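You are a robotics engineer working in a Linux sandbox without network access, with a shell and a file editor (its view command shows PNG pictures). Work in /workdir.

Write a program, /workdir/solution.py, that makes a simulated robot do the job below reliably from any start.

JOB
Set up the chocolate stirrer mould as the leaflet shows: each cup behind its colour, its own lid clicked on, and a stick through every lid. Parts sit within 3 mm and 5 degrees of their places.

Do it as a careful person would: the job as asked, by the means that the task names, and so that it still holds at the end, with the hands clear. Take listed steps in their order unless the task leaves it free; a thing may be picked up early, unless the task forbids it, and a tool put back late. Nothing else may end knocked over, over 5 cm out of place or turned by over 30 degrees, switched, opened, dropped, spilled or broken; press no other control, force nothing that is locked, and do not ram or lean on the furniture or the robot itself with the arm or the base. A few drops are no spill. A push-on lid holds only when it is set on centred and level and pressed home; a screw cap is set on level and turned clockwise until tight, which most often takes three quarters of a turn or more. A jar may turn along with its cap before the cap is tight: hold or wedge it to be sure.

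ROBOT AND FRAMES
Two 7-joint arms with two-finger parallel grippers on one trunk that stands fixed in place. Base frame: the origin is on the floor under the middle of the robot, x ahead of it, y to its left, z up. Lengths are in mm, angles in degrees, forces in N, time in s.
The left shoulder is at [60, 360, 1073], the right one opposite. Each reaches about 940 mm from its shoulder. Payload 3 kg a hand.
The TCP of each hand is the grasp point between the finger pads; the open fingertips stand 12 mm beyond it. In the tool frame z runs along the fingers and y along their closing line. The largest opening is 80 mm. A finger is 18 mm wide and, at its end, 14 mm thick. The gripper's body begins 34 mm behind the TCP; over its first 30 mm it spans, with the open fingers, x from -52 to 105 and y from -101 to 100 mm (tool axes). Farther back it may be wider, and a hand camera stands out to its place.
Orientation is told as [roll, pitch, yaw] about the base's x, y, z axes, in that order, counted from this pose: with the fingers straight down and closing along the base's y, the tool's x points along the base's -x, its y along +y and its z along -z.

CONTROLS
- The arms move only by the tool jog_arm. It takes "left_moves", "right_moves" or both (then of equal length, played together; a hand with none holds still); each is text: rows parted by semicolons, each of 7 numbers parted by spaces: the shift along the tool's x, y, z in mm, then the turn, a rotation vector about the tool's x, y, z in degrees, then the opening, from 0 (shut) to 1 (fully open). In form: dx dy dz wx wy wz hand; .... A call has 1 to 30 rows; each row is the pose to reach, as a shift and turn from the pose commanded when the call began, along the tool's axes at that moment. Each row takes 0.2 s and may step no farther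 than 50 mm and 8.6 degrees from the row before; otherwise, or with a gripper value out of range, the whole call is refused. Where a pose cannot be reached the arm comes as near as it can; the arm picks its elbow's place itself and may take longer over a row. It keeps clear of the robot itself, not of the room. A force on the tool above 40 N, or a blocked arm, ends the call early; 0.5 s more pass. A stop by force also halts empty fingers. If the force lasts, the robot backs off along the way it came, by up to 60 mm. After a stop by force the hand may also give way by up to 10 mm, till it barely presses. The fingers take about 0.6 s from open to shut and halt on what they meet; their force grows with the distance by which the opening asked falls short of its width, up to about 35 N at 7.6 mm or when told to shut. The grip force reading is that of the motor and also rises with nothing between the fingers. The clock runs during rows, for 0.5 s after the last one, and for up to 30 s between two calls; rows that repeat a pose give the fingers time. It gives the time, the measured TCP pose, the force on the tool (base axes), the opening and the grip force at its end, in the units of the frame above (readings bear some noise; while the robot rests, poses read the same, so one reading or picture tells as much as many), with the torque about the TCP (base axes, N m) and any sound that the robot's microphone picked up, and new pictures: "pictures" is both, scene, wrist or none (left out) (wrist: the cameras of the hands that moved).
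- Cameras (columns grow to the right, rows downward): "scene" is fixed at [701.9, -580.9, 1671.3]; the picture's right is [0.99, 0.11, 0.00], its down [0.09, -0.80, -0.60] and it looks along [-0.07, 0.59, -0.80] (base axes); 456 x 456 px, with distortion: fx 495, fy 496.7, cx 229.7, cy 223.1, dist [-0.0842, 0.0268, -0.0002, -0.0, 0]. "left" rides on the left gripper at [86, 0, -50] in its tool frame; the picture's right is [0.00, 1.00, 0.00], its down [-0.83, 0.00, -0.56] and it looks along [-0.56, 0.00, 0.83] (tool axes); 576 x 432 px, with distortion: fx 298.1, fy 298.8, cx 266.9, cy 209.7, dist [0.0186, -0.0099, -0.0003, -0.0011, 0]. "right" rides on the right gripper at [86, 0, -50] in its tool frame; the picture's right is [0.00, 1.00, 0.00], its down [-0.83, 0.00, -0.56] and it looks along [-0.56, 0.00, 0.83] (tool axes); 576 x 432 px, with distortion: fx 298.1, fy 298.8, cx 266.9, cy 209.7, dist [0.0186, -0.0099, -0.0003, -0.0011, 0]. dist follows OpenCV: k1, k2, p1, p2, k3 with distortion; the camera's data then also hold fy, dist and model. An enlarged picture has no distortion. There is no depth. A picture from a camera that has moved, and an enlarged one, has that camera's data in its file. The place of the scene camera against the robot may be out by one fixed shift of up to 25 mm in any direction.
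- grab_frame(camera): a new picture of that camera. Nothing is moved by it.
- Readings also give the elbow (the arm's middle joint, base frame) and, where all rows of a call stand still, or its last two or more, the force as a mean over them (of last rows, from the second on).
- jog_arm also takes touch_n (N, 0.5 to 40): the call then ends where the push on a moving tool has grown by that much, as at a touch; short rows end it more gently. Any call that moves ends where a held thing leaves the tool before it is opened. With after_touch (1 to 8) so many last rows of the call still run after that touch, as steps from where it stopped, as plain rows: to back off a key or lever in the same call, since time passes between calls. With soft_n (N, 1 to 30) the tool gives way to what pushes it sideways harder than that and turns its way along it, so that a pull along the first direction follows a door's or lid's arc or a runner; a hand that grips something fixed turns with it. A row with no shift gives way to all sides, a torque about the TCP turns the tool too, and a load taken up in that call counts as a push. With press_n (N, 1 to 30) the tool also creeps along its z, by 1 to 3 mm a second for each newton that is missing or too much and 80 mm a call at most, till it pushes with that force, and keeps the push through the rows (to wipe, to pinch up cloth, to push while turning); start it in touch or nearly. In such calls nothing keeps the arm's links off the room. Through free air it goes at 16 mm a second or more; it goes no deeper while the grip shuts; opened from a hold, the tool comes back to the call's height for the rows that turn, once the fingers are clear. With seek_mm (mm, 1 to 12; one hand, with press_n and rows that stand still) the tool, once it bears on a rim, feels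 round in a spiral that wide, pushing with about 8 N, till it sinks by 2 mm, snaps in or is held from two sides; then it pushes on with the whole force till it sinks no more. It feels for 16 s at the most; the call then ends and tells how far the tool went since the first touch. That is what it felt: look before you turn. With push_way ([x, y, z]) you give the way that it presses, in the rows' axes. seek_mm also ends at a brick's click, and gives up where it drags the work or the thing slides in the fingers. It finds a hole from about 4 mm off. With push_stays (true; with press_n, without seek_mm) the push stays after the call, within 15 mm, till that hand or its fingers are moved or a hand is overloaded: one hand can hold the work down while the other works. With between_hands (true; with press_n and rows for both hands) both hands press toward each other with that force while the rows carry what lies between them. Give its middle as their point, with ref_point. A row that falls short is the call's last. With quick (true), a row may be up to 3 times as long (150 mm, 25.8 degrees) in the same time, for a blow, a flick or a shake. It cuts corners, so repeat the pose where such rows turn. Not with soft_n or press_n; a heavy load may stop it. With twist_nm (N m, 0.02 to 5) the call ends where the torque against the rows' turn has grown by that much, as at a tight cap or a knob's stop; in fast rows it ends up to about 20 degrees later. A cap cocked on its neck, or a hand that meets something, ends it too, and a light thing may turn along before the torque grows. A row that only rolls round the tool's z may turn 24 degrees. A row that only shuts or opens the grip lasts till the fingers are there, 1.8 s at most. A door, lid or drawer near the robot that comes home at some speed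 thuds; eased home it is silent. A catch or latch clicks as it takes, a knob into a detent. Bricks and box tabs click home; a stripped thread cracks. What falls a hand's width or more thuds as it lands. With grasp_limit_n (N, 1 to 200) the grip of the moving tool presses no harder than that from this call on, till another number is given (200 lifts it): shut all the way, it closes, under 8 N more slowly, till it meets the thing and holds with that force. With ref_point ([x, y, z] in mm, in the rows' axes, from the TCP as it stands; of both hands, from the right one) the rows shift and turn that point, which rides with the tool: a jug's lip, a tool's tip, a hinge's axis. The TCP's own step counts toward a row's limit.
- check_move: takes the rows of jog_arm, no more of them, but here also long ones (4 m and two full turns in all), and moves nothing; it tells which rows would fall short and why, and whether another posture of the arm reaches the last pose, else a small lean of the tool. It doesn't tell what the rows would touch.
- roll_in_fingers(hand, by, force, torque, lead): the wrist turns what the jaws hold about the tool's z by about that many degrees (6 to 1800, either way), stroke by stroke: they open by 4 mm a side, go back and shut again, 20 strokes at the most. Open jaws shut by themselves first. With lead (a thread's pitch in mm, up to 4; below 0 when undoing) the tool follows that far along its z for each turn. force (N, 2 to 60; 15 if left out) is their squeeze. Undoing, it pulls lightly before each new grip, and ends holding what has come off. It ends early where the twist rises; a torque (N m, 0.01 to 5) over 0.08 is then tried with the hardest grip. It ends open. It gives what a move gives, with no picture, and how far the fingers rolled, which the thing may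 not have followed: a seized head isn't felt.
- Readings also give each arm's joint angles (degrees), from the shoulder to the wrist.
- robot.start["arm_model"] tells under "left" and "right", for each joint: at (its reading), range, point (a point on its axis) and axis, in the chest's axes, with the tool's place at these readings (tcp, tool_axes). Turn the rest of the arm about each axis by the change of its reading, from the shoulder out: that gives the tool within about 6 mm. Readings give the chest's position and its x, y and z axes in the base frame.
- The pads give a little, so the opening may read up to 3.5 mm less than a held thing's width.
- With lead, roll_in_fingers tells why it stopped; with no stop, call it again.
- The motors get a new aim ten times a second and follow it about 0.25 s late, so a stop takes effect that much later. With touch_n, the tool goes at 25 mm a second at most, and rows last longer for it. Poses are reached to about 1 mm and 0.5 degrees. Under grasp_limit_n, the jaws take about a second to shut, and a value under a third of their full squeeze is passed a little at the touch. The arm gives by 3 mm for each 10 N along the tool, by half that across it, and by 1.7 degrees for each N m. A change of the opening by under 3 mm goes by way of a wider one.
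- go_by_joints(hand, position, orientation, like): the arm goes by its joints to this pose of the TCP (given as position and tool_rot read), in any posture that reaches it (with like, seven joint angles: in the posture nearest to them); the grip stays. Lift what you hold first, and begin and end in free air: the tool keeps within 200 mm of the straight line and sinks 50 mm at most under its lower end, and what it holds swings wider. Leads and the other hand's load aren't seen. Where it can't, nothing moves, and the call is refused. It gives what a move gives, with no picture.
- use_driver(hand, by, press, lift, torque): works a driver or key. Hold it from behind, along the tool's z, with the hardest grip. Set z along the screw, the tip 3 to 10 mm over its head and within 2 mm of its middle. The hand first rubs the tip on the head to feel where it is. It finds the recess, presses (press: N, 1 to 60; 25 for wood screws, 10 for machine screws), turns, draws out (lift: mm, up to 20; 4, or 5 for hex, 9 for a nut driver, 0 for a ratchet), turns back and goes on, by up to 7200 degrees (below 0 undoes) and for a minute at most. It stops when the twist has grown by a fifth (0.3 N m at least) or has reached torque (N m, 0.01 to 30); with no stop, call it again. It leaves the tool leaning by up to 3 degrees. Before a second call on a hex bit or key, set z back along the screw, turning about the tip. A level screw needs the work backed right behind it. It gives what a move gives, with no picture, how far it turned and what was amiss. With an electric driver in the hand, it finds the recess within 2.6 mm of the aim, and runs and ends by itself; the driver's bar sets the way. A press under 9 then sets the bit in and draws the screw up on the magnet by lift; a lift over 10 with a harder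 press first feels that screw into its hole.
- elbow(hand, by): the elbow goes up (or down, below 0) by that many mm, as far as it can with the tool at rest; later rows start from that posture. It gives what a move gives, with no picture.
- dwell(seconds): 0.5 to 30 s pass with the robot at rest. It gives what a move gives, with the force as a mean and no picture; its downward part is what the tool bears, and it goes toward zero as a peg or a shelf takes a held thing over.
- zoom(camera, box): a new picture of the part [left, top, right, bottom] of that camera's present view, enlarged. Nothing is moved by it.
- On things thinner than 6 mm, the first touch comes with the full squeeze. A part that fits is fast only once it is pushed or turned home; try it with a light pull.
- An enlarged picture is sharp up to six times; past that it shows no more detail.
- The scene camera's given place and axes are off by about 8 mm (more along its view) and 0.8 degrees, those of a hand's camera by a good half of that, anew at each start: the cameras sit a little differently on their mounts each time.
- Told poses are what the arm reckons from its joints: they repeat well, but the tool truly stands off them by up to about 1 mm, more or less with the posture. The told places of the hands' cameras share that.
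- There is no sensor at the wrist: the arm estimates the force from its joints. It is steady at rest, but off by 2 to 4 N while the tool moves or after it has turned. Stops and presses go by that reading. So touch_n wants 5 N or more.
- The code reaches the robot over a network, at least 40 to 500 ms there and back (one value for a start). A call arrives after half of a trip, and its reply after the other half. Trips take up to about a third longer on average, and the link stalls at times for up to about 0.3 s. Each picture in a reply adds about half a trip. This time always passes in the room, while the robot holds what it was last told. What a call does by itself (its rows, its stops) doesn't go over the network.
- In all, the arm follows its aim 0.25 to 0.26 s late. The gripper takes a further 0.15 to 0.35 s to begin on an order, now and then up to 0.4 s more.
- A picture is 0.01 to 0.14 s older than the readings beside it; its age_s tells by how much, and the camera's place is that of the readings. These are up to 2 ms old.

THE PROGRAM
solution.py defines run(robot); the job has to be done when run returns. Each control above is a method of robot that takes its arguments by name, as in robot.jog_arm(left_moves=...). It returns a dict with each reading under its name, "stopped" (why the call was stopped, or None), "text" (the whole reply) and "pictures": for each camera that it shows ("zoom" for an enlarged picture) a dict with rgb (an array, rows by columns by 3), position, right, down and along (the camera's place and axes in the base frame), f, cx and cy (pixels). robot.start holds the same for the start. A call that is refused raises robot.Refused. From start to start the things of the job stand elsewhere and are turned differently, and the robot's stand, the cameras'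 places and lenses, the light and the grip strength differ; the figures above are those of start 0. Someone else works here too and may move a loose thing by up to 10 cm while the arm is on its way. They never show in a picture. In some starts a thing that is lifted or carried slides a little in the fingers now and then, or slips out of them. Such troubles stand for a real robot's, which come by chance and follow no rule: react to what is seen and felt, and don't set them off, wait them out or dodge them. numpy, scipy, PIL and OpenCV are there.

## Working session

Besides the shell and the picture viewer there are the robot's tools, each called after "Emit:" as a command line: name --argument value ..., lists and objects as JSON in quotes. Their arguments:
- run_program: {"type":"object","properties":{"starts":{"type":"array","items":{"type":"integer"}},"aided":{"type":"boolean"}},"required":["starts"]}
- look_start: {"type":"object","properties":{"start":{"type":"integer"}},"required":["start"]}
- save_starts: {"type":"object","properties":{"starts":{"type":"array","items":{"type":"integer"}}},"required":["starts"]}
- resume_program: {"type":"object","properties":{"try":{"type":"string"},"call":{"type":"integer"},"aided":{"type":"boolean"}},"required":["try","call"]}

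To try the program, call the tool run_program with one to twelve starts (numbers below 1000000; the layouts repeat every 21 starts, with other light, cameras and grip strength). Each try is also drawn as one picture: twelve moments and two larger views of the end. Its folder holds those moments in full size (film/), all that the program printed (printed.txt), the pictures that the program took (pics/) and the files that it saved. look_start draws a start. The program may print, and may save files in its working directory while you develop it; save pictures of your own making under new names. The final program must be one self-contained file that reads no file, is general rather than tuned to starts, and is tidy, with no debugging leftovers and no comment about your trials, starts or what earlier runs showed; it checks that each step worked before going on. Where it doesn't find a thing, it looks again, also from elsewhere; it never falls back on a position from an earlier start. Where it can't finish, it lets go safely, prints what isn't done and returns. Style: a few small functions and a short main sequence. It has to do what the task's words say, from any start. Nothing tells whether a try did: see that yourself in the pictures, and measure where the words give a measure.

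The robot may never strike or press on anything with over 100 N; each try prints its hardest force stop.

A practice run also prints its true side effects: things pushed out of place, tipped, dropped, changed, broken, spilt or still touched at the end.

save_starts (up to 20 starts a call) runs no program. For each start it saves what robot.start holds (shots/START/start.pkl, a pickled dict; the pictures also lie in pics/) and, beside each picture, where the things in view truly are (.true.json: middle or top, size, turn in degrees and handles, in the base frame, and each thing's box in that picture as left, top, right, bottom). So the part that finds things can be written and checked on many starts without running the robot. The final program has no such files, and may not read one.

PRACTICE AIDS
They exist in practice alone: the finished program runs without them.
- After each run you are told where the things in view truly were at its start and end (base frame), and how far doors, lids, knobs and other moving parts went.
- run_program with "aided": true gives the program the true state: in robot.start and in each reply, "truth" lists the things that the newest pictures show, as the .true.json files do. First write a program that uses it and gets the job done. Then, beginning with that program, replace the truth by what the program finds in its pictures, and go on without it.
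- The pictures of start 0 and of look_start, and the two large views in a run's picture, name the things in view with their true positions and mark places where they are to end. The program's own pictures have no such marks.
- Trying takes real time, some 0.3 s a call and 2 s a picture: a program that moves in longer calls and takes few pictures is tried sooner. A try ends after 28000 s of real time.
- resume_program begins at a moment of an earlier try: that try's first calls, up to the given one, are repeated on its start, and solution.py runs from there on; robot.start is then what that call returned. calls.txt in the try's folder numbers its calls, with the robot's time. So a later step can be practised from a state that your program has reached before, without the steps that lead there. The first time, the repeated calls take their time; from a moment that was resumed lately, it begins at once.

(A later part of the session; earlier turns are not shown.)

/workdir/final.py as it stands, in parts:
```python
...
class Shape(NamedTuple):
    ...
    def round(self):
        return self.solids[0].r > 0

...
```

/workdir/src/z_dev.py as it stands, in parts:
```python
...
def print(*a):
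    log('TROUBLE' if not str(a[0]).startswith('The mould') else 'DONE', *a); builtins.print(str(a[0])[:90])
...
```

```bash
cd /workdir; cat > t19.py <<'EOF'
import numpy as np
# stand, yaw, plate, plate yaw, cups (brown, cream, orange, green; lids read the same), sticks in the same order
D={52:((724,11),-53,(724,11),-53,[(681,69),(710,31),(738,-7),(767,-46)],[(681,69),(710,31),(739,-7),(767,-46)]),
53:((746,-76),-41,(746,-77),-41,[(691,-29),(729,-60),(765,-92),(801,-124)],[(691,-28),(729,-60),(765,-92),(800,-124)]),
54:((740,-26),-43,(740,-26),-42,[(687,23),(723,-9),(758,-41),(794,-74)],[(688,23),(723,-9),(758,-41),(794,-74)]),
55:((762,-33),-49,(762,-33),-48,[(715,21),(746,-15),(779,-51),(811,-87)],[(715,21),(746,-14),(779,-51),(811,-87)]),
56:((743,42),-42,(744,43),-42,[(691,91),(726,59),(763,27),(798,-6)],[(691,92),(727,60),(763,27),(798,-6)]),
57:((755,60),-41,(756,61),-41,[(702,108),(738,76),(774,45),(811,14)],[(702,109),(739,76),(774,45),(811,14)]),
58:((794,27),-45,(794,28),-46,[(745,80),(778,45),(811,11),(844,-23)],[(745,80),(778,45),(810,11),(844,-23)]),
61:((736,-89),-48,(735,-89),-48,[(688,-35),(720,-70),(751,-106),(784,-142)],[(688,-34),(720,-70),(751,-106),(784,-142)]),
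62:((743,-19),-49,(744,-18),-49,[(697,36),(728,0),(760,-36),(791,-73)],[(697,36),(728,0),(760,-36),(790,-73)]),
63:((764,-36),-39,(764,-35),-39,[(709,11),(745,-20),(784,-50),(820,-80)],[(708,11),(746,-20),(784,-50),(820,-80)])}
for k,(s,y,p,py,c,st) in D.items():
    u=np.array([np.cos(np.radians(y)),np.sin(np.radians(y))]); seats=np.array(s)+np.outer((-72,-24,24,72),u)
    print(k,'plate %.1f mm %d deg'%(np.hypot(*np.subtract(p,s)),py-y),'cups/lids',np.hypot(*(c-seats).T).round(1),'sticks',np.hypot(*(st-seats).T).round(1))
EOF
python3 t19.py
python3 - <<'EOF'
import glob,cv2,numpy as np
ims=[]
for s in (52,53,54,55,56,57,58,61,62,63):
    f=sorted(glob.glob(f'/workdir/runs/059_start{s}/pics/*.png'))[-9]
    im=cv2.resize(cv2.imread(f),(480,360)); cv2.putText(im,str(s),(8,28),0,0.9,(0,0,255),2); ims.append(im)
ims+=[np.zeros_like(ims[0])]*2
cv2.imwrite('/workdir/pics/end059.png',np.vstack([np.hstack(ims[i:i+4]) for i in (0,4,8)]))
EOF
```

```text
52 plate 0.0 mm 0 deg cups/lids [0.6 0.9 1.2 0.6] sticks [0.6 0.9 1.3 0.6]
53 plate 1.0 mm 0 deg cups/lids [0.7 1.1 0.9 1. ] sticks [1.  1.1 0.9 0.8]
54 plate 0.0 mm 1 deg cups/lids [0.4 0.8 1.4 1.7] sticks [0.7 0.8 1.4 1.7]
55 plate 0.0 mm 1 deg cups/lids [0.4 0.3 1.3 1.8] sticks [0.4 0.9 1.3 1.8]
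56 plate 1.4 mm 0 deg cups/lids [1.7 1.3 2.4 1.5] sticks [2.4 2.7 2.4 1.5]
57 plate 1.4 mm 0 deg cups/lids [1.5 1.1 1.2 2.1] sticks [2.2 2.1 1.2 2.1]
58 plate 1.0 mm -1 deg cups/lids [2.8 1.4 1.  1.3] sticks [2.8 1.4 1.4 1.3]
61 plate 1.0 mm 0 deg cups/lids [0.5 1.2 1.3 0.5] sticks [1.5 1.2 1.3 0.5]
62 plate 1.4 mm 0 deg cups/lids [1.4 1.2 1.7 0.8] sticks [1.4 1.2 1.7 0.4]
63 plate 1.0 mm 0 deg cups/lids [1.9 1.  1.7 1.3] sticks [1.7 1.1 1.7 1.3]
```

View /workdir/pics/end059.png

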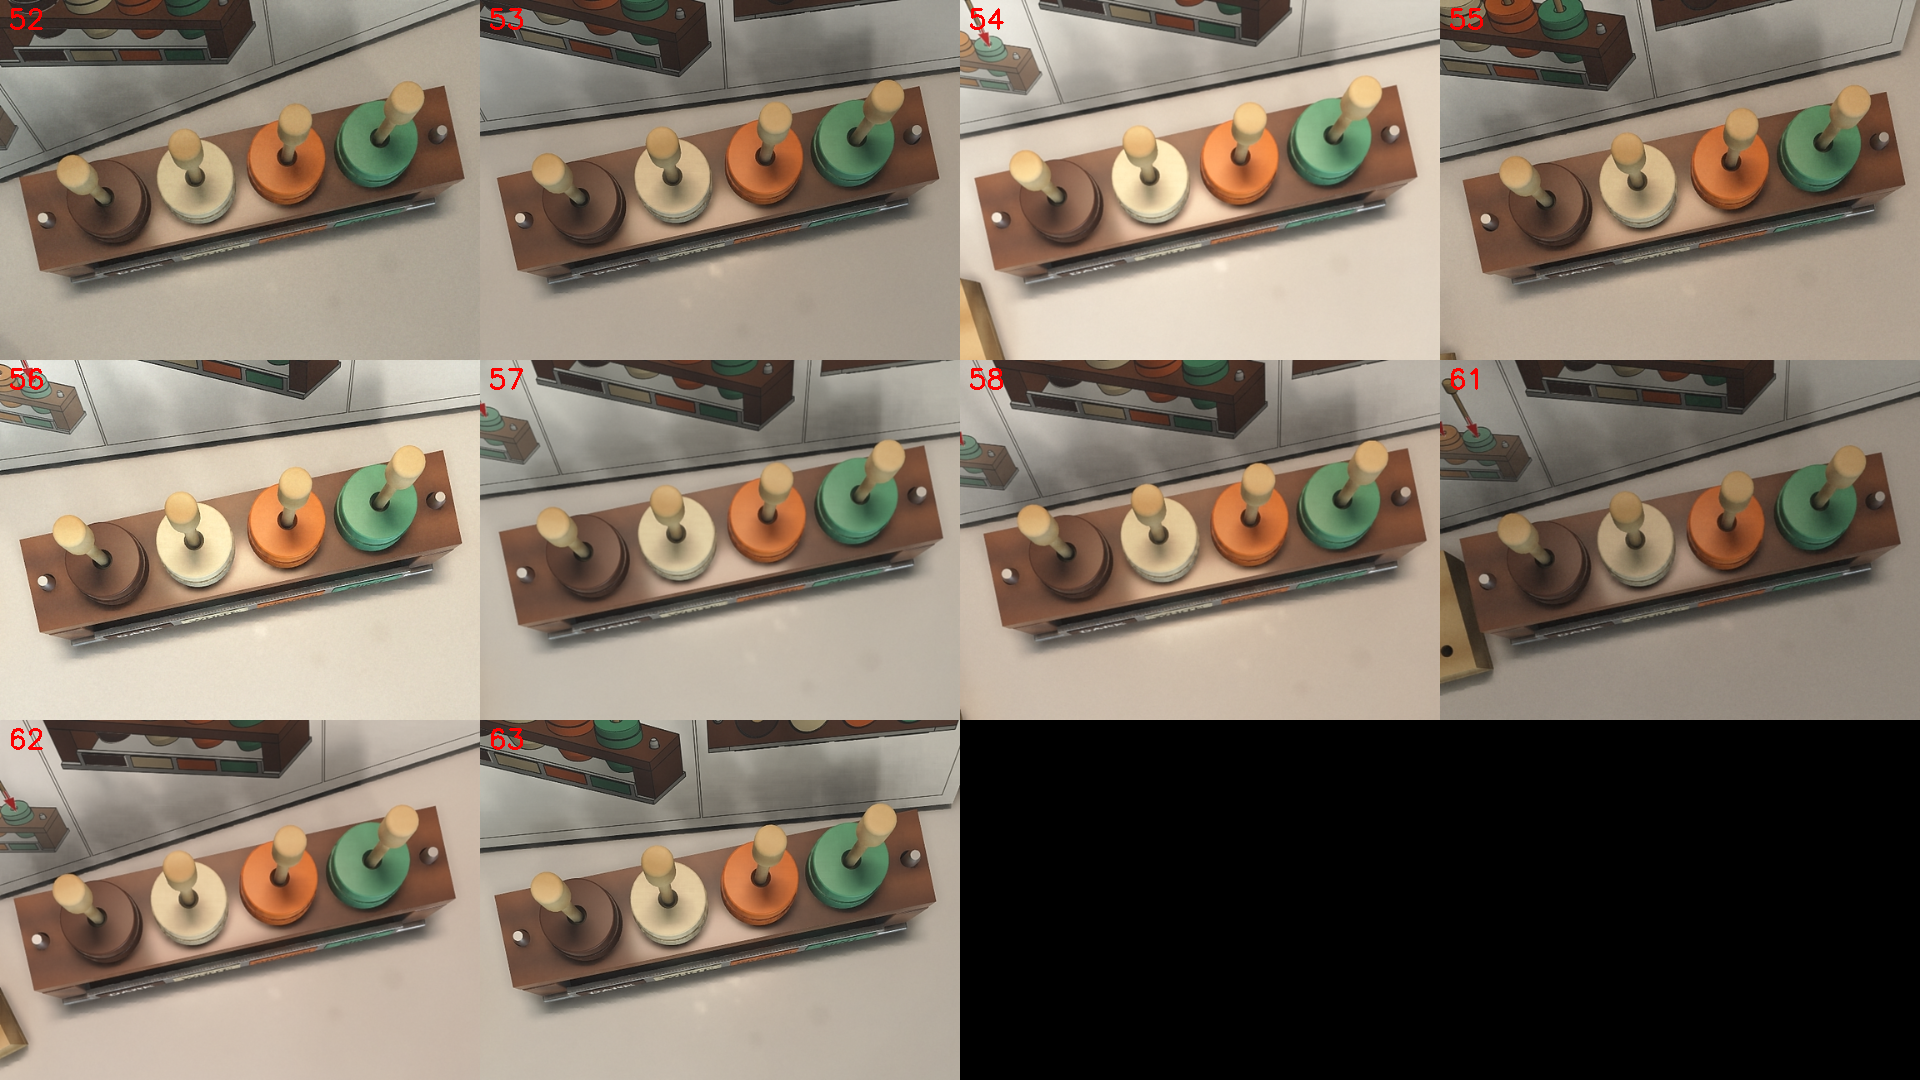

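View /workdir/runs/059_start54/film.png

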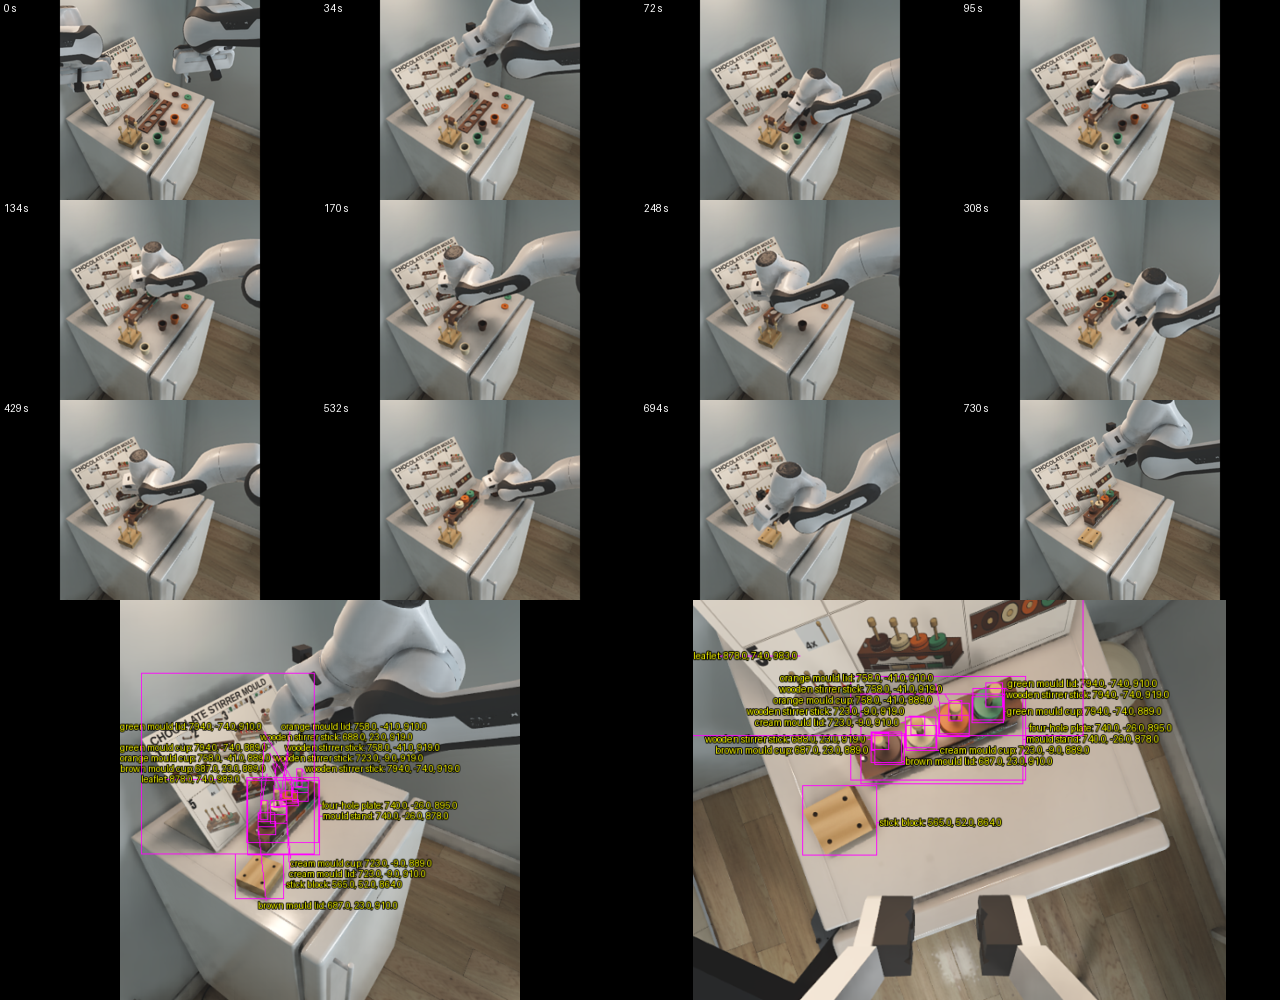

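Emit:
run_program --starts '[64,65,66,67,68,69,70,71,72,80,81]'

```text
start 64: the program ran to its end; ended at 681 s after 497 calls; force stops 0; side effects: none; picture: runs/060_start64/film.png
truly, at the start (base frame, mm): mould stand middle [725.0, -6.0, 878.0], turned -45.0 degrees; four-hole plate middle [653.0, -55.0, 855.0], turned -45.0 degrees; brown mould cup middle [557.0, -94.0, 869.0], turned 75.0 degrees; wooden stirrer stick middle [581.0, 156.0, 901.0], turned -40.0 degrees; cream mould cup middle [488.0, 84.0, 869.0], turned -32.0 degrees; wooden stirrer stick middle [618.0, 125.0, 901.0], turned -40.0 degrees; orange mould cup middle [616.0, -148.0, 869.0], turned -165.0 degrees; wooden stirrer stick middle [552.0, 122.0, 901.0], turned -40.0 degrees; green mould cup middle [471.0, 8.0, 869.0], turned -41.0 degrees; wooden stirrer stick middle [589.0, 92.0, 901.0], turned -40.0 degrees; brown mould lid middle [790.0, -178.0, 857.0], turned -22.0 degrees; cream mould lid middle [867.0, -156.0, 857.0], turned -51.0 degrees; orange mould lid middle [681.0, -184.0, 857.0], turned -11.0 degrees; green mould lid middle [760.0, -250.0, 857.0], turned 97.0 degrees; stick block middle [585.0, 124.0, 864.0], turned -40.0 degrees; leaflet middle [812.0, 140.0, 983.0], turned -44.0 degrees
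truly, at the end (base frame, mm): mould stand middle [725.0, -6.0, 878.0], turned -45.0 degrees; four-hole plate middle [724.0, -5.0, 895.0], turned -45.0 degrees; brown mould cup middle [675.0, 46.0, 889.0], turned 32.0 degrees; wooden stirrer stick middle [774.0, -56.0, 919.0], turned -60.0 degrees; cream mould cup middle [708.0, 12.0, 889.0], turned -91.0 degrees; wooden stirrer stick middle [707.0, 12.0, 919.0], turned -51.0 degrees; orange mould cup middle [742.0, -21.0, 889.0], turned 158.0 degrees; wooden stirrer stick middle [742.0, -21.0, 919.0], turned -56.0 degrees; green mould cup middle [775.0, -56.0, 889.0], turned -85.0 degrees; wooden stirrer stick middle [674.0, 46.0, 919.0], turned -48.0 degrees; brown mould lid middle [675.0, 46.0, 910.0], turned -59.0 degrees; cream mould lid middle [708.0, 12.0, 910.0], turned -68.0 degrees; orange mould lid middle [742.0, -21.0, 910.0], turned -41.0 degrees; green mould lid middle [775.0, -56.0, 910.0], turned 92.0 degrees; leaflet middle [812.0, 140.0, 983.0], turned -44.0 degrees; stick block middle [585.0, 124.0, 864.0], turned -40.0 degrees
The mould is set up.

start 65: the program ran to its end; ended at 885 s after 654 calls; force stops 0; side effects: none; picture: runs/060_start65/film.png
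truly, at the start (base frame, mm): mould stand middle [680.0, -19.0, 878.0], turned -39.0 degrees; four-hole plate middle [617.0, -90.0, 855.0], turned -45.0 degrees; brown mould cup middle [533.0, -106.0, 869.0], turned -37.0 degrees; wooden stirrer stick middle [493.0, 130.0, 901.0], turned -44.0 degrees; cream mould cup middle [441.0, 41.0, 869.0], turned -53.0 degrees; wooden stirrer stick middle [528.0, 96.0, 901.0], turned -44.0 degrees; orange mould cup middle [593.0, -165.0, 869.0], turned 152.0 degrees; wooden stirrer stick middle [463.0, 98.0, 901.0], turned -44.0 degrees; green mould cup middle [437.0, -50.0, 869.0], turned -45.0 degrees; wooden stirrer stick middle [498.0, 65.0, 901.0], turned -44.0 degrees; brown mould lid middle [747.0, -227.0, 857.0], turned -50.0 degrees; cream mould lid middle [830.0, -200.0, 857.0], turned -36.0 degrees; orange mould lid middle [632.0, -233.0, 857.0], turned -47.0 degrees; green mould lid middle [685.0, -292.0, 857.0], turned -137.0 degrees; leaflet middle [805.0, 85.0, 983.0], turned -44.0 degrees; stick block middle [495.0, 97.0, 864.0], turned -44.0 degrees
truly, at the end (base frame, mm): mould stand middle [680.0, -19.0, 878.0], turned -39.0 degrees; four-hole plate middle [680.0, -19.0, 895.0], turned -39.0 degrees; brown mould cup middle [624.0, 26.0, 889.0], turned -74.0 degrees; wooden stirrer stick middle [735.0, -65.0, 919.0], turned -68.0 degrees; cream mould cup middle [661.0, -3.0, 889.0], turned -110.0 degrees; wooden stirrer stick middle [661.0, -3.0, 919.0], turned -57.0 degrees; orange mould cup middle [698.0, -33.0, 889.0], turned 121.0 degrees; wooden stirrer stick middle [698.0, -33.0, 919.0], turned -65.0 degrees; green mould cup middle [735.0, -65.0, 889.0], turned 17.0 degrees; wooden stirrer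 stick middle [624.0, 27.0, 919.0], turned -53.0 degrees; brown mould lid middle [624.0, 26.0, 910.0], turned -72.0 degrees; cream mould lid middle [661.0, -3.0, 910.0], turned -57.0 degrees; orange mould lid middle [698.0, -33.0, 910.0], turned -69.0 degrees; green mould lid middle [735.0, -65.0, 910.0], turned -133.0 degrees; leaflet middle [805.0, 85.0, 983.0], turned -44.0 degrees; stick block middle [495.0, 97.0, 864.0], turned -44.0 degrees
Setback: stopped in row 11 (right hand): the held thing left the tool; the commanded pose is now the measured one
Setback: the green cup has slipped in the fingers
The mould is set up.

start 66: the program ran to its end; ended at 706 s after 548 calls; force stops 0; side effects: none; picture: runs/060_start66/film.png
truly, at the start (base frame, mm): mould stand middle [757.0, 43.0, 878.0], turned -49.0 degrees; four-hole plate middle [688.0, -19.0, 855.0], turned -45.0 degrees; brown mould cup middle [579.0, -57.0, 869.0], turned -46.0 degrees; wooden stirrer stick middle [608.0, 205.0, 901.0], turned -34.0 degrees; cream mould cup middle [467.0, 63.0, 869.0], turned -42.0 degrees; wooden stirrer stick middle [648.0, 178.0, 901.0], turned -34.0 degrees; orange mould cup middle [665.0, -96.0, 869.0], turned -111.0 degrees; wooden stirrer stick middle [584.0, 169.0, 901.0], turned -34.0 degrees; green mould cup middle [550.0, 122.0, 869.0], turned -33.0 degrees; wooden stirrer stick middle [624.0, 142.0, 901.0], turned -34.0 degrees; brown mould lid middle [899.0, -142.0, 857.0], turned -42.0 degrees; cream mould lid middle [812.0, -131.0, 857.0], turned -83.0 degrees; orange mould lid middle [733.0, -156.0, 857.0], turned -39.0 degrees; green mould lid middle [777.0, -225.0, 857.0], turned -30.0 degrees; stick block middle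 [616.0, 173.0, 864.0], turned -34.0 degrees; leaflet middle [882.0, 145.0, 983.0], turned -46.0 degrees
truly, at the end (base frame, mm): mould stand middle [757.0, 43.0, 878.0], turned -49.0 degrees; four-hole plate middle [757.0, 44.0, 895.0], turned -49.0 degrees; brown mould cup middle [710.0, 98.0, 889.0], turned -95.0 degrees; wooden stirrer stick middle [804.0, -11.0, 919.0], turned -55.0 degrees; cream mould cup middle [741.0, 63.0, 889.0], turned -105.0 degrees; wooden stirrer stick middle [741.0, 63.0, 919.0], turned -46.0 degrees; orange mould cup middle [773.0, 27.0, 889.0], turned -153.0 degrees; wooden stirrer stick middle [774.0, 27.0, 919.0], turned -49.0 degrees; green mould cup middle [804.0, -11.0, 889.0], turned -81.0 degrees; wooden stirrer stick middle [709.0, 98.0, 919.0], turned -41.0 degrees; brown mould lid middle [710.0, 98.0, 910.0], turned -78.0 degrees; cream mould lid middle [741.0, 63.0, 910.0], turned -124.0 degrees; orange mould lid middle [773.0, 27.0, 910.0], turned -76.0 degrees; green mould lid middle [804.0, -11.0, 910.0], turned -40.0 degrees; stick block middle [616.0, 173.0, 864.0], turned -34.0 degrees; leaflet middle [882.0, 145.0, 983.0], turned -46.0 degrees
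Setback: the orange cup is not where it was expected
The mould is set up.

start 67: the program ran to its end; ended at 660 s after 513 calls; force stops 0; side effects: none; picture: runs/060_start67/film.png
truly, at the start (base frame, mm): mould stand middle [707.0, 12.0, 878.0], turned -48.0 degrees; four-hole plate middle [653.0, -55.0, 855.0], turned -45.0 degrees; brown mould cup middle [560.0, -83.0, 869.0], turned -62.0 degrees; wooden stirrer stick middle [561.0, 159.0, 901.0], turned -51.0 degrees; cream mould cup middle [490.0, 71.0, 869.0], turned -19.0 degrees; wooden stirrer stick middle [591.0, 121.0, 901.0], turned -51.0 degrees; orange mould cup middle [599.0, -143.0, 869.0], turned -53.0 degrees; wooden stirrer stick middle [527.0, 131.0, 901.0], turned -51.0 degrees; green mould cup middle [511.0, -6.0, 869.0], turned -38.0 degrees; wooden stirrer stick middle [557.0, 94.0, 901.0], turned -51.0 degrees; brown mould lid middle [793.0, -214.0, 857.0], turned -47.0 degrees; cream mould lid middle [835.0, -131.0, 857.0], turned -33.0 degrees; orange mould lid middle [670.0, -155.0, 857.0], turned -43.0 degrees; green mould lid middle [698.0, -219.0, 857.0], turned -16.0 degrees; stick block middle [559.0, 126.0, 864.0], turned -51.0 degrees; leaflet middle [833.0, 115.0, 983.0], turned -46.0 degrees
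truly, at the end (base frame, mm): mould stand middle [707.0, 12.0, 878.0], turned -48.0 degrees; four-hole plate middle [707.0, 13.0, 895.0], turned -48.0 degrees; brown mould cup middle [659.0, 67.0, 889.0], turned -114.0 degrees; wooden stirrer stick middle [755.0, -41.0, 919.0], turned -72.0 degrees; cream mould cup middle [691.0, 31.0, 889.0], turned -88.0 degrees; wooden stirrer stick middle [691.0, 31.0, 919.0], turned -60.0 degrees; orange mould cup middle [724.0, -5.0, 889.0], turned -93.0 degrees; wooden stirrer stick middle [723.0, -5.0, 919.0], turned -71.0 degrees; green mould cup middle [755.0, -41.0, 889.0], turned -79.0 degrees; wooden stirrer stick middle [659.0, 67.0, 919.0], turned -57.0 degrees; brown mould lid middle [659.0, 67.0, 910.0], turned -81.0 degrees; cream mould lid middle [691.0, 31.0, 910.0], turned -42.0 degrees; orange mould lid middle [724.0, -5.0, 910.0], turned -82.0 degrees; green mould lid middle [755.0, -41.0, 910.0], turned -25.0 degrees; leaflet middle [833.0, 115.0, 983.0], turned -46.0 degrees; stick block middle [559.0, 127.0, 864.0], turned -51.0 degrees
The mould is set up.

start 68: the program ran to its end; ended at 729 s after 553 calls; force stops 0; side effects: none; picture: runs/060_start68/film.png
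truly, at the start (base frame, mm): mould stand middle [766.0, -21.0, 878.0], turned -43.0 degrees; four-hole plate middle [689.0, -78.0, 855.0], turned 141.0 degrees; brown mould cup middle [606.0, -107.0, 869.0], turned -49.0 degrees; wooden stirrer stick middle [607.0, 140.0, 901.0], turned -44.0 degrees; cream mould cup middle [567.0, 43.0, 869.0], turned 140.0 degrees; wooden stirrer stick middle [642.0, 107.0, 901.0], turned -44.0 degrees; orange mould cup middle [650.0, -180.0, 869.0], turned -44.0 degrees; wooden stirrer stick middle [577.0, 109.0, 901.0], turned -44.0 degrees; green mould cup middle [502.0, 20.0, 869.0], turned -55.0 degrees; wooden stirrer stick middle [611.0, 75.0, 901.0], turned -44.0 degrees; brown mould lid middle [842.0, -225.0, 857.0], turned -43.0 degrees; cream mould lid middle [901.0, -132.0, 857.0], turned -45.0 degrees; orange mould lid middle [719.0, -230.0, 857.0], turned 129.0 degrees; green mould lid middle [775.0, -301.0, 857.0], turned -84.0 degrees; stick block middle [609.0, 108.0, 864.0], turned -44.0 degrees; leaflet middle [871.0, 93.0, 983.0], turned -45.0 degrees
truly, at the end (base frame, mm): mould stand middle [766.0, -21.0, 878.0], turned -43.0 degrees; four-hole plate middle [765.0, -21.0, 895.0], turned 137.0 degrees; brown mould cup middle [713.0, 29.0, 889.0], turned -88.0 degrees; wooden stirrer stick middle [818.0, -70.0, 919.0], turned -67.0 degrees; cream mould cup middle [747.0, -5.0, 889.0], turned 88.0 degrees; wooden stirrer stick middle [747.0, -5.0, 919.0], turned -55.0 degrees; orange mould cup middle [783.0, -37.0, 889.0], turned -75.0 degrees; wooden stirrer stick middle [783.0, -37.0, 919.0], turned -64.0 degrees; green mould cup middle [818.0, -70.0, 889.0], turned -96.0 degrees; wooden stirrer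 stick middle [713.0, 29.0, 919.0], turned -49.0 degrees; brown mould lid middle [713.0, 29.0, 910.0], turned -64.0 degrees; cream mould lid middle [747.0, -5.0, 910.0], turned -33.0 degrees; orange mould lid middle [783.0, -37.0, 910.0], turned 103.0 degrees; green mould lid middle [818.0, -70.0, 910.0], turned -85.0 degrees; stick block middle [609.0, 108.0, 864.0], turned -44.0 degrees; leaflet middle [871.0, 93.0, 983.0], turned -45.0 degrees
Setback: the cream lid is not where it was expected
The mould is set up.

start 69: the program ran to its end; ended at 807 s after 507 calls; force stops 0; side effects: none; picture: runs/060_start69/film.png
truly, at the start (base frame, mm): mould stand middle [681.0, -16.0, 878.0], turned -40.0 degrees; four-hole plate middle [639.0, -99.0, 855.0], turned -44.0 degrees; brown mould cup middle [523.0, -139.0, 869.0], turned -42.0 degrees; wooden stirrer stick middle [512.0, 110.0, 901.0], turned -70.0 degrees; cream mould cup middle [412.0, 40.0, 869.0], turned -45.0 degrees; wooden stirrer stick middle [528.0, 64.0, 901.0], turned -70.0 degrees; orange mould cup middle [576.0, -177.0, 869.0], turned -39.0 degrees; wooden stirrer stick middle [470.0, 95.0, 901.0], turned -70.0 degrees; green mould cup middle [482.0, -91.0, 869.0], turned -53.0 degrees; wooden stirrer stick middle [487.0, 50.0, 901.0], turned -70.0 degrees; brown mould lid middle [763.0, -232.0, 857.0], turned -55.0 degrees; cream mould lid middle [832.0, -142.0, 857.0], turned -13.0 degrees; orange mould lid middle [653.0, -234.0, 857.0], turned 44.0 degrees; green mould lid middle [695.0, -282.0, 857.0], turned -46.0 degrees; stick block middle [499.0, 80.0, 864.0], turned -70.0 degrees; leaflet middle [792.0, 94.0, 983.0], turned -45.0 degrees
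truly, at the end (base frame, mm): mould stand middle [681.0, -16.0, 878.0], turned -40.0 degrees; four-hole plate middle [681.0, -15.0, 895.0], turned -40.0 degrees; brown mould cup middle [626.0, 32.0, 889.0], turned -77.0 degrees; wooden stirrer stick middle [736.0, -62.0, 919.0], turned -95.0 degrees; cream mould cup middle [663.0, 1.0, 889.0], turned -105.0 degrees; wooden stirrer stick middle [662.0, 0.0, 919.0], turned -81.0 degrees; orange mould cup middle [699.0, -31.0, 889.0], turned -67.0 degrees; wooden stirrer stick middle [699.0, -31.0, 919.0], turned -91.0 degrees; green mould cup middle [736.0, -62.0, 889.0], turned -46.0 degrees; wooden stirrer stick middle [626.0, 32.0, 919.0], turned -79.0 degrees; brown mould lid middle [626.0, 32.0, 910.0], turned -75.0 degrees; cream mould lid middle [663.0, 1.0, 910.0], turned -37.0 degrees; orange mould lid middle [699.0, -31.0, 910.0], turned 22.0 degrees; green mould lid middle [736.0, -62.0, 910.0], turned -43.0 degrees; leaflet middle [792.0, 94.0, 983.0], turned -45.0 degrees; stick block middle [499.0, 79.0, 864.0], turned -71.0 degrees
The mould is set up.

start 70: the program ran to its end; ended at 664 s after 526 calls; force stops 0; side effects: none; picture: runs/060_start70/film.png
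truly, at the start (base frame, mm): mould stand middle [753.0, -5.0, 878.0], turned -47.0 degrees; four-hole plate middle [666.0, -46.0, 855.0], turned -43.0 degrees; brown mould cup middle [583.0, -77.0, 869.0], turned -44.0 degrees; wooden stirrer stick middle [601.0, 171.0, 901.0], turned -61.0 degrees; cream mould cup middle [467.0, 34.0, 869.0], turned -107.0 degrees; wooden stirrer stick middle [624.0, 129.0, 901.0], turned -61.0 degrees; orange mould cup middle [640.0, -126.0, 869.0], turned -48.0 degrees; wooden stirrer stick middle [562.0, 149.0, 901.0], turned -61.0 degrees; green mould cup middle [523.0, -18.0, 869.0], turned -29.0 degrees; wooden stirrer stick middle [586.0, 107.0, 901.0], turned -61.0 degrees; brown mould lid middle [793.0, -180.0, 857.0], turned -51.0 degrees; cream mould lid middle [899.0, -123.0, 857.0], turned -38.0 degrees; orange mould lid middle [686.0, -174.0, 857.0], turned -49.0 degrees; green mould lid middle [745.0, -272.0, 857.0], turned 168.0 degrees; stick block middle [593.0, 139.0, 864.0], turned -61.0 degrees; leaflet middle [816.0, 148.0, 983.0], turned -46.0 degrees
truly, at the end (base frame, mm): mould stand middle [753.0, -5.0, 878.0], turned -47.0 degrees; four-hole plate middle [754.0, -4.0, 895.0], turned -47.0 degrees; brown mould cup middle [705.0, 49.0, 889.0], turned -89.0 degrees; wooden stirrer stick middle [803.0, -56.0, 919.0], turned -80.0 degrees; cream mould cup middle [737.0, 13.0, 889.0], turned -170.0 degrees; wooden stirrer stick middle [737.0, 13.0, 919.0], turned -73.0 degrees; orange mould cup middle [771.0, -21.0, 889.0], turned -89.0 degrees; wooden stirrer stick middle [771.0, -21.0, 919.0], turned -79.0 degrees; green mould cup middle [803.0, -56.0, 889.0], turned -66.0 degrees; wooden stirrer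 stick middle [705.0, 49.0, 919.0], turned -70.0 degrees; brown mould lid middle [705.0, 49.0, 910.0], turned -84.0 degrees; cream mould lid middle [737.0, 13.0, 910.0], turned -65.0 degrees; orange mould lid middle [771.0, -21.0, 910.0], turned -84.0 degrees; green mould lid middle [803.0, -56.0, 910.0], turned 166.0 degrees; leaflet middle [816.0, 148.0, 983.0], turned -46.0 degrees; stick block middle [593.0, 139.0, 864.0], turned -61.0 degrees
The mould is set up.

start 71: the program ran to its end; ended at 678 s after 527 calls; force stops 0; side effects: none; picture: runs/060_start71/film.png
truly, at the start (base frame, mm): mould stand middle [763.0, 17.0, 878.0], turned -48.0 degrees; four-hole plate middle [688.0, -19.0, 855.0], turned -45.0 degrees; brown mould cup middle [609.0, -41.0, 869.0], turned 140.0 degrees; wooden stirrer stick middle [586.0, 196.0, 901.0], turned -42.0 degrees; cream mould cup middle [521.0, 112.0, 869.0], turned -42.0 degrees; wooden stirrer stick middle [622.0, 164.0, 901.0], turned -42.0 degrees; orange mould cup middle [662.0, -117.0, 869.0], turned -55.0 degrees; wooden stirrer stick middle [557.0, 163.0, 901.0], turned -42.0 degrees; green mould cup middle [556.0, 4.0, 869.0], turned -172.0 degrees; wooden stirrer stick middle [593.0, 131.0, 901.0], turned -42.0 degrees; brown mould lid middle [847.0, -178.0, 857.0], turned -37.0 degrees; cream mould lid middle [912.0, -121.0, 857.0], turned -48.0 degrees; orange mould lid middle [722.0, -169.0, 857.0], turned 102.0 degrees; green mould lid middle [777.0, -228.0, 857.0], turned -109.0 degrees; stick block middle [589.0, 163.0, 864.0], turned -42.0 degrees; leaflet middle [841.0, 158.0, 983.0], turned -43.0 degrees
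truly, at the end (base frame, mm): mould stand middle [763.0, 17.0, 878.0], turned -48.0 degrees; four-hole plate middle [763.0, 17.0, 895.0], turned -48.0 degrees; brown mould cup middle [715.0, 69.0, 889.0], turned 91.0 degrees; wooden stirrer stick middle [812.0, -36.0, 919.0], turned -63.0 degrees; cream mould cup middle [747.0, 35.0, 889.0], turned -104.0 degrees; wooden stirrer stick middle [747.0, 35.0, 919.0], turned -54.0 degrees; orange mould cup middle [780.0, -1.0, 889.0], turned -92.0 degrees; wooden stirrer stick middle [781.0, -1.0, 919.0], turned -60.0 degrees; green mould cup middle [812.0, -36.0, 889.0], turned 150.0 degrees; wooden stirrer stick middle [715.0, 69.0, 919.0], turned -51.0 degrees; brown mould lid middle [715.0, 69.0, 910.0], turned -85.0 degrees; cream mould lid middle [747.0, 35.0, 910.0], turned -57.0 degrees; orange mould lid middle [780.0, -1.0, 910.0], turned 67.0 degrees; green mould lid middle [812.0, -36.0, 910.0], turned -111.0 degrees; stick block middle [589.0, 164.0, 864.0], turned -42.0 degrees; leaflet middle [841.0, 158.0, 983.0], turned -43.0 degrees
The mould is set up.

start 72: the program ran to its end; ended at 444 s after 332 calls; force stops 0; side effects: sm cup0 is still touched; picture: runs/060_start72/film.png
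truly, at the start (base frame, mm): mould stand middle [733.0, -68.0, 878.0], turned -55.0 degrees; four-hole plate middle [653.0, -125.0, 855.0], turned -45.0 degrees; brown mould cup middle [562.0, -169.0, 869.0], turned -35.0 degrees; wooden stirrer stick middle [522.0, 36.0, 901.0], turned -37.0 degrees; cream mould cup middle [435.0, -36.0, 869.0], turned -64.0 degrees; wooden stirrer stick middle [561.0, 7.0, 901.0], turned -37.0 degrees; orange mould cup middle [607.0, -215.0, 869.0], turned -43.0 degrees; wooden stirrer stick middle [496.0, 1.0, 901.0], turned -37.0 degrees; green mould cup middle [492.0, -83.0, 869.0], turned -59.0 degrees; wooden stirrer stick middle [534.0, -28.0, 901.0], turned -37.0 degrees; brown mould lid middle [814.0, -258.0, 857.0], turned 145.0 degrees; cream mould lid middle [890.0, -220.0, 857.0], turned -37.0 degrees; orange mould lid middle [652.0, -257.0, 857.0], turned -46.0 degrees; green mould lid middle [723.0, -284.0, 857.0], turned -154.0 degrees; stick block middle [528.0, 4.0, 864.0], turned -37.0 degrees; leaflet middle [836.0, 58.0, 983.0], turned -45.0 degrees
truly, at the end (base frame, mm): mould stand middle [733.0, -68.0, 878.0], turned -55.0 degrees; four-hole plate middle [733.0, -69.0, 895.0], turned -55.0 degrees; brown mould cup middle [582.0, -173.0, 945.0], turned 112.0 degrees; wooden stirrer stick middle [522.0, 36.0, 901.0], turned -37.0 degrees; cream mould cup middle [719.0, -49.0, 889.0], turned -134.0 degrees; wooden stirrer stick middle [561.0, 7.0, 901.0], turned -37.0 degrees; orange mould cup middle [747.0, -88.0, 889.0], turned -87.0 degrees; wooden stirrer stick middle [496.0, 1.0, 901.0], turned -37.0 degrees; green mould cup middle [775.0, -127.0, 889.0], turned -106.0 degrees; wooden stirrer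 stick middle [534.0, -28.0, 901.0], turned -37.0 degrees; brown mould lid middle [814.0, -258.0, 857.0], turned 145.0 degrees; cream mould lid middle [890.0, -220.0, 857.0], turned -37.0 degrees; orange mould lid middle [652.0, -257.0, 857.0], turned -46.0 degrees; green mould lid middle [723.0, -284.0, 857.0], turned -154.0 degrees; stick block middle [528.0, 4.0, 864.0], turned -37.0 degrees; leaflet middle [836.0, 58.0, 983.0], turned -45.0 degrees
Setback: the plate is not where it was expected
Setback: stopped in row 1 (right hand): the held thing left the tool; the commanded pose is now the measured one
Setback: stopped in row 7 (right hand): the held thing left the tool; the commanded pose is now the measured one
Setback: row 1 steps farther than a row can; nothing moved
Setback: the arm fell short of a pose
Setback: the arm fell short of a pose
Setback: the arm fell short of a pose
Setback: the arm fell short of a pose
Giving up: a step failed again and again
Not in place: brown cup, green lid, orange lid, cream lid, brown lid, stick for the green lid, stick for the orange lid, stick for the cream lid, stick for the brown lid
The hand could not be taken clear: the arm fell short of a pose

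start 80: the program ran to its end; ended at 782 s after 499 calls; force stops 0; side effects: none; picture: runs/060_start80/film.png
truly, at the start (base frame, mm): mould stand middle [773.0, 48.0, 878.0], turned -43.0 degrees; four-hole plate middle [675.0, 4.0, 855.0], turned -47.0 degrees; brown mould cup middle [600.0, -23.0, 869.0], turned -49.0 degrees; wooden stirrer stick middle [600.0, 222.0, 901.0], turned -49.0 degrees; cream mould cup middle [510.0, 83.0, 869.0], turned -71.0 degrees; wooden stirrer stick middle [632.0, 186.0, 901.0], turned -49.0 degrees; orange mould cup middle [647.0, -95.0, 869.0], turned -49.0 degrees; wooden stirrer stick middle [567.0, 193.0, 901.0], turned -49.0 degrees; green mould cup middle [546.0, 26.0, 869.0], turned -41.0 degrees; wooden stirrer stick middle [599.0, 157.0, 901.0], turned -49.0 degrees; brown mould lid middle [804.0, -160.0, 857.0], turned 130.0 degrees; cream mould lid middle [878.0, -104.0, 857.0], turned -162.0 degrees; orange mould lid middle [691.0, -167.0, 857.0], turned -126.0 degrees; green mould lid middle [758.0, -212.0, 857.0], turned -50.0 degrees; stick block middle [600.0, 189.0, 864.0], turned -49.0 degrees; leaflet middle [871.0, 164.0, 983.0], turned -45.0 degrees
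truly, at the end (base frame, mm): mould stand middle [773.0, 48.0, 878.0], turned -43.0 degrees; four-hole plate middle [773.0, 48.0, 895.0], turned -43.0 degrees; brown mould cup middle [720.0, 98.0, 889.0], turned -93.0 degrees; wooden stirrer stick middle [825.0, 0.0, 919.0], turned -69.0 degrees; cream mould cup middle [755.0, 65.0, 889.0], turned -127.0 degrees; wooden stirrer stick middle [755.0, 65.0, 919.0], turned -60.0 degrees; orange mould cup middle [790.0, 32.0, 889.0], turned -86.0 degrees; wooden stirrer stick middle [791.0, 32.0, 919.0], turned -66.0 degrees; green mould cup middle [825.0, 0.0, 889.0], turned -69.0 degrees; wooden stirrer stick middle [720.0, 97.0, 919.0], turned -56.0 degrees; brown mould lid middle [720.0, 98.0, 910.0], turned 103.0 degrees; cream mould lid middle [755.0, 65.0, 910.0], turned 149.0 degrees; orange mould lid middle [790.0, 32.0, 910.0], turned -156.0 degrees; green mould lid middle [825.0, 0.0, 910.0], turned -62.0 degrees; stick block middle [599.0, 190.0, 864.0], turned -48.0 degrees; leaflet middle [871.0, 164.0, 983.0], turned -45.0 degrees
The mould is set up.

start 81: the program ran to its end; ended at 1085 s after 947 calls; force stops 0; side effects: none; picture: runs/060_start81/film.png
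truly, at the start (base frame, mm): mould stand middle [793.0, 77.0, 878.0], turned -50.0 degrees; four-hole plate middle [723.0, 16.0, 855.0], turned -45.0 degrees; brown mould cup middle [642.0, -13.0, 869.0], turned -57.0 degrees; wooden stirrer stick middle [596.0, 199.0, 901.0], turned -17.0 degrees; cream mould cup middle [530.0, 128.0, 869.0], turned -35.0 degrees; wooden stirrer stick middle [642.0, 185.0, 901.0], turned -17.0 degrees; orange mould cup middle [705.0, -71.0, 869.0], turned 89.0 degrees; wooden stirrer stick middle [583.0, 157.0, 901.0], turned -17.0 degrees; green mould cup middle [573.0, 69.0, 869.0], turned -41.0 degrees; wooden stirrer stick middle [629.0, 143.0, 901.0], turned -17.0 degrees; brown mould lid middle [821.0, -107.0, 857.0], turned -56.0 degrees; cream mould lid middle [916.0, -74.0, 857.0], turned -16.0 degrees; orange mould lid middle [744.0, -136.0, 857.0], turned 109.0 degrees; green mould lid middle [834.0, -189.0, 857.0], turned -43.0 degrees; stick block middle [612.0, 171.0, 864.0], turned -17.0 degrees
truly, at the end (base frame, mm): mould stand middle [793.0, 77.0, 878.0], turned -50.0 degrees; four-hole plate middle [794.0, 77.0, 895.0], turned -49.0 degrees; brown mould cup middle [747.0, 132.0, 889.0], turned -100.0 degrees; wooden stirrer stick middle [841.0, 22.0, 919.0], turned -38.0 degrees; cream mould cup middle [779.0, 96.0, 889.0], turned -89.0 degrees; wooden stirrer stick middle [779.0, 96.0, 919.0], turned -28.0 degrees; orange mould cup middle [809.0, 60.0, 889.0], turned 52.0 degrees; wooden stirrer stick middle [809.0, 60.0, 919.0], turned -31.0 degrees; green mould cup middle [840.0, 22.0, 889.0], turned -74.0 degrees; wooden stirrer stick middle [747.0, 132.0, 919.0], turned -23.0 degrees; brown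 mould lid middle [747.0, 132.0, 910.0], turned -89.0 degrees; cream mould lid middle [779.0, 96.0, 910.0], turned 103.0 degrees; orange mould lid middle [809.0, 60.0, 910.0], turned 79.0 degrees; green mould lid middle [840.0, 22.0, 910.0], turned -63.0 degrees; stick block middle [612.0, 171.0, 864.0], turned -17.0 degrees
Setback: the green cup is not where it was expected
Setback: stopped in row 8 (right hand): the held thing left the tool; the commanded pose is now the measured one
Setback: row 1 steps farther than a row can; nothing moved
The mould is set up.
```

View /workdir/runs/060_start72/film.png

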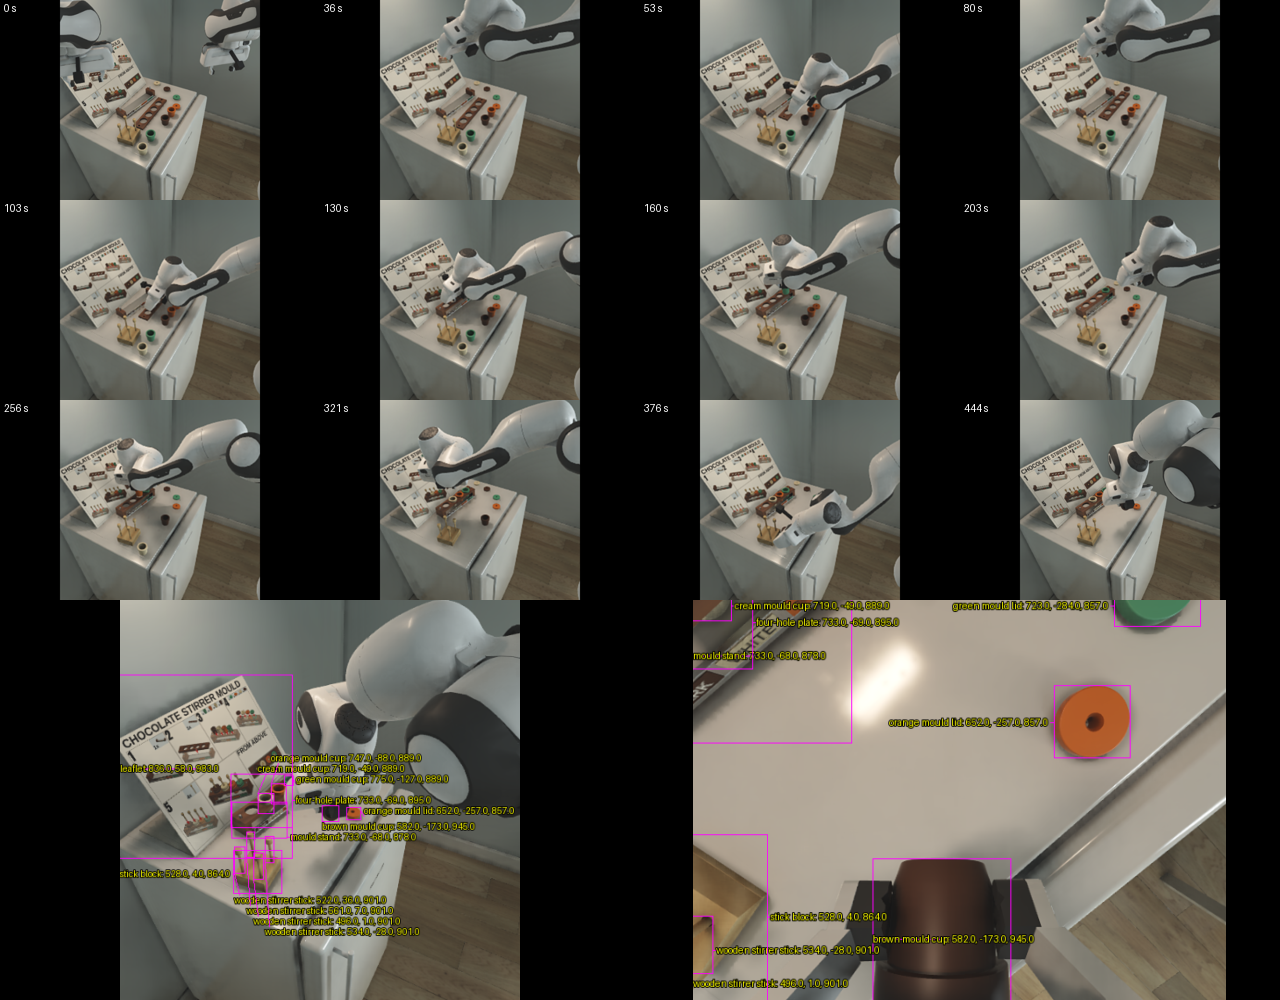

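```bash
cd /workdir; tail -75 runs/060_start72/calls.txt | tr '\n' ';'; echo; cat src/x_res.py; ls runs/060_start72/pics | tail -30 | tr '\n' ' '
```

```text
257 350.0 s zoom;258 350.4 s zoom;259 350.7 s zoom;260 350.9 s zoom;261 351.2 s zoom;262 351.6 s zoom;263 351.9 s zoom;264 352.2 s zoom;265 352.6 s zoom;266 353.1 s zoom;267 356.6 s zoom;268 362.2 s jog_arm;269 363.4 s dwell;270 363.5 s zoom;271 365.7 s jog_arm;272 366.8 s dwell;273 367.1 s zoom;274 370.1 s jog_arm;275 371.0 s jog_arm;276 372.1 s dwell;277 374.6 s jog_arm;278 375.6 s jog_arm;279 380.5 s jog_arm;280 382.4 s jog_arm;281 383.9 s jog_arm;282 385.1 s jog_arm;283 387.1 s jog_arm;284 389.6 s jog_arm;285 393.1 s jog_arm;286 394.3 s dwell;287 394.4 s zoom;288 394.6 s zoom;289 395.6 s zoom;290 396.0 s zoom;291 396.3 s zoom;292 396.6 s zoom;293 396.9 s zoom;294 397.2 s zoom;295 397.5 s zoom;296 397.9 s zoom;297 398.4 s zoom;298 398.8 s zoom;299 399.1 s zoom;300 399.4 s zoom;301 402.8 s zoom;302 406.9 s jog_arm;303 408.1 s dwell;304 408.2 s zoom;305 408.4 s zoom;306 414.0 s jog_arm;307 415.1 s dwell;308 415.3 s zoom;309 417.5 s jog_arm;310 418.6 s dwell;311 418.7 s zoom;312 422.2 s jog_arm;313 423.1 s jog_arm;314 424.2 s dwell;315 426.2 s jog_arm;316 427.1 s jog_arm;317 429.8 s jog_arm;318 430.7 s jog_arm;319 432.0 s dwell;320 432.8 s jog_arm;321 433.7 s jog_arm;322 434.8 s dwell;323 435.7 s jog_arm;324 436.5 s jog_arm;325 437.7 s dwell;326 438.5 s jog_arm;327 439.4 s jog_arm;328 440.5 s dwell;329 441.3 s jog_arm;330 442.5 s dwell;331 443.5 s jog_arm;

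# ---- resume from a data-gathering run (development only)
import base64
def _run(robot):
    D = pickle.loads(base64.b64decode(STATE))
    robot.start = {**robot.start, 'arm_model': D['arm_model'], 'pictures': {'right': robot.grab_frame(camera='right')['pictures']['right']}, **{k: v for k, v in robot.dwell(seconds=0.5).items() if k != 'pictures'}}
    kit = Kit(Arm(robot, "right")); arm = kit.arm
    arm.correction, arm.calibrated, kit.whites = D['correction'], True, D['whites']
    N = {t.name: t for t in [kit.table, kit.leaflet, kit.stand, kit.block] + kit.parts}
    for name, seated, loose, seat in D['state']: t = N[name]; t.seated, t.loose, t.seat = seated, loose, seat
    P = [N[s[0]] for s in D['state'][4:]]; kit.cups, kit.lids, kit.sticks = P[1:5], P[5:9], P[9:]
    kit.footholds = D['footholds']
    for group in (kit.lids, kit.sticks): group[:] = [p for p in group if p.name not in D['skip']]
    try: kit.survey()
    except Trouble as t:
        log('TROUBLE', t)
        for group in (kit.cups, kit.lids, kit.sticks): group[:] = [p for p in group if p.pose is not None]
    for part in kit.parts:
        if part.seated or (part is not kit.plate and not part.base.seated): continue
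        try: persevere(kit, install, part)
        except Trouble as t:
            log('TROUBLE', 'GAVE UP', part.name); withdraw(kit)
            for group in (kit.cups, kit.lids, kit.sticks): group[:] = [p for p in group if p.pose is not None]
    withdraw(kit)
ATTEMPTS = 3
329_zoom.json 329_zoom.png 330_zoom.json 330_zoom.png 331_zoom.json 331_zoom.png 332_zoom.json 332_zoom.png 333_zoom.json 333_zoom.png 334_zoom.json 334_zoom.png 335_zoom.json 335_zoom.png 336_zoom.json 336_zoom.png 337_zoom.json 337_zoom.png 338_zoom.json 338_zoom.png 339_zoom.json 339_zoom.png 342_zoom.json 342_zoom.png 343_zoom.json 343_zoom.png 346_zoom.json 346_zoom.png 350_zoom.json 350_zoom.png 
```

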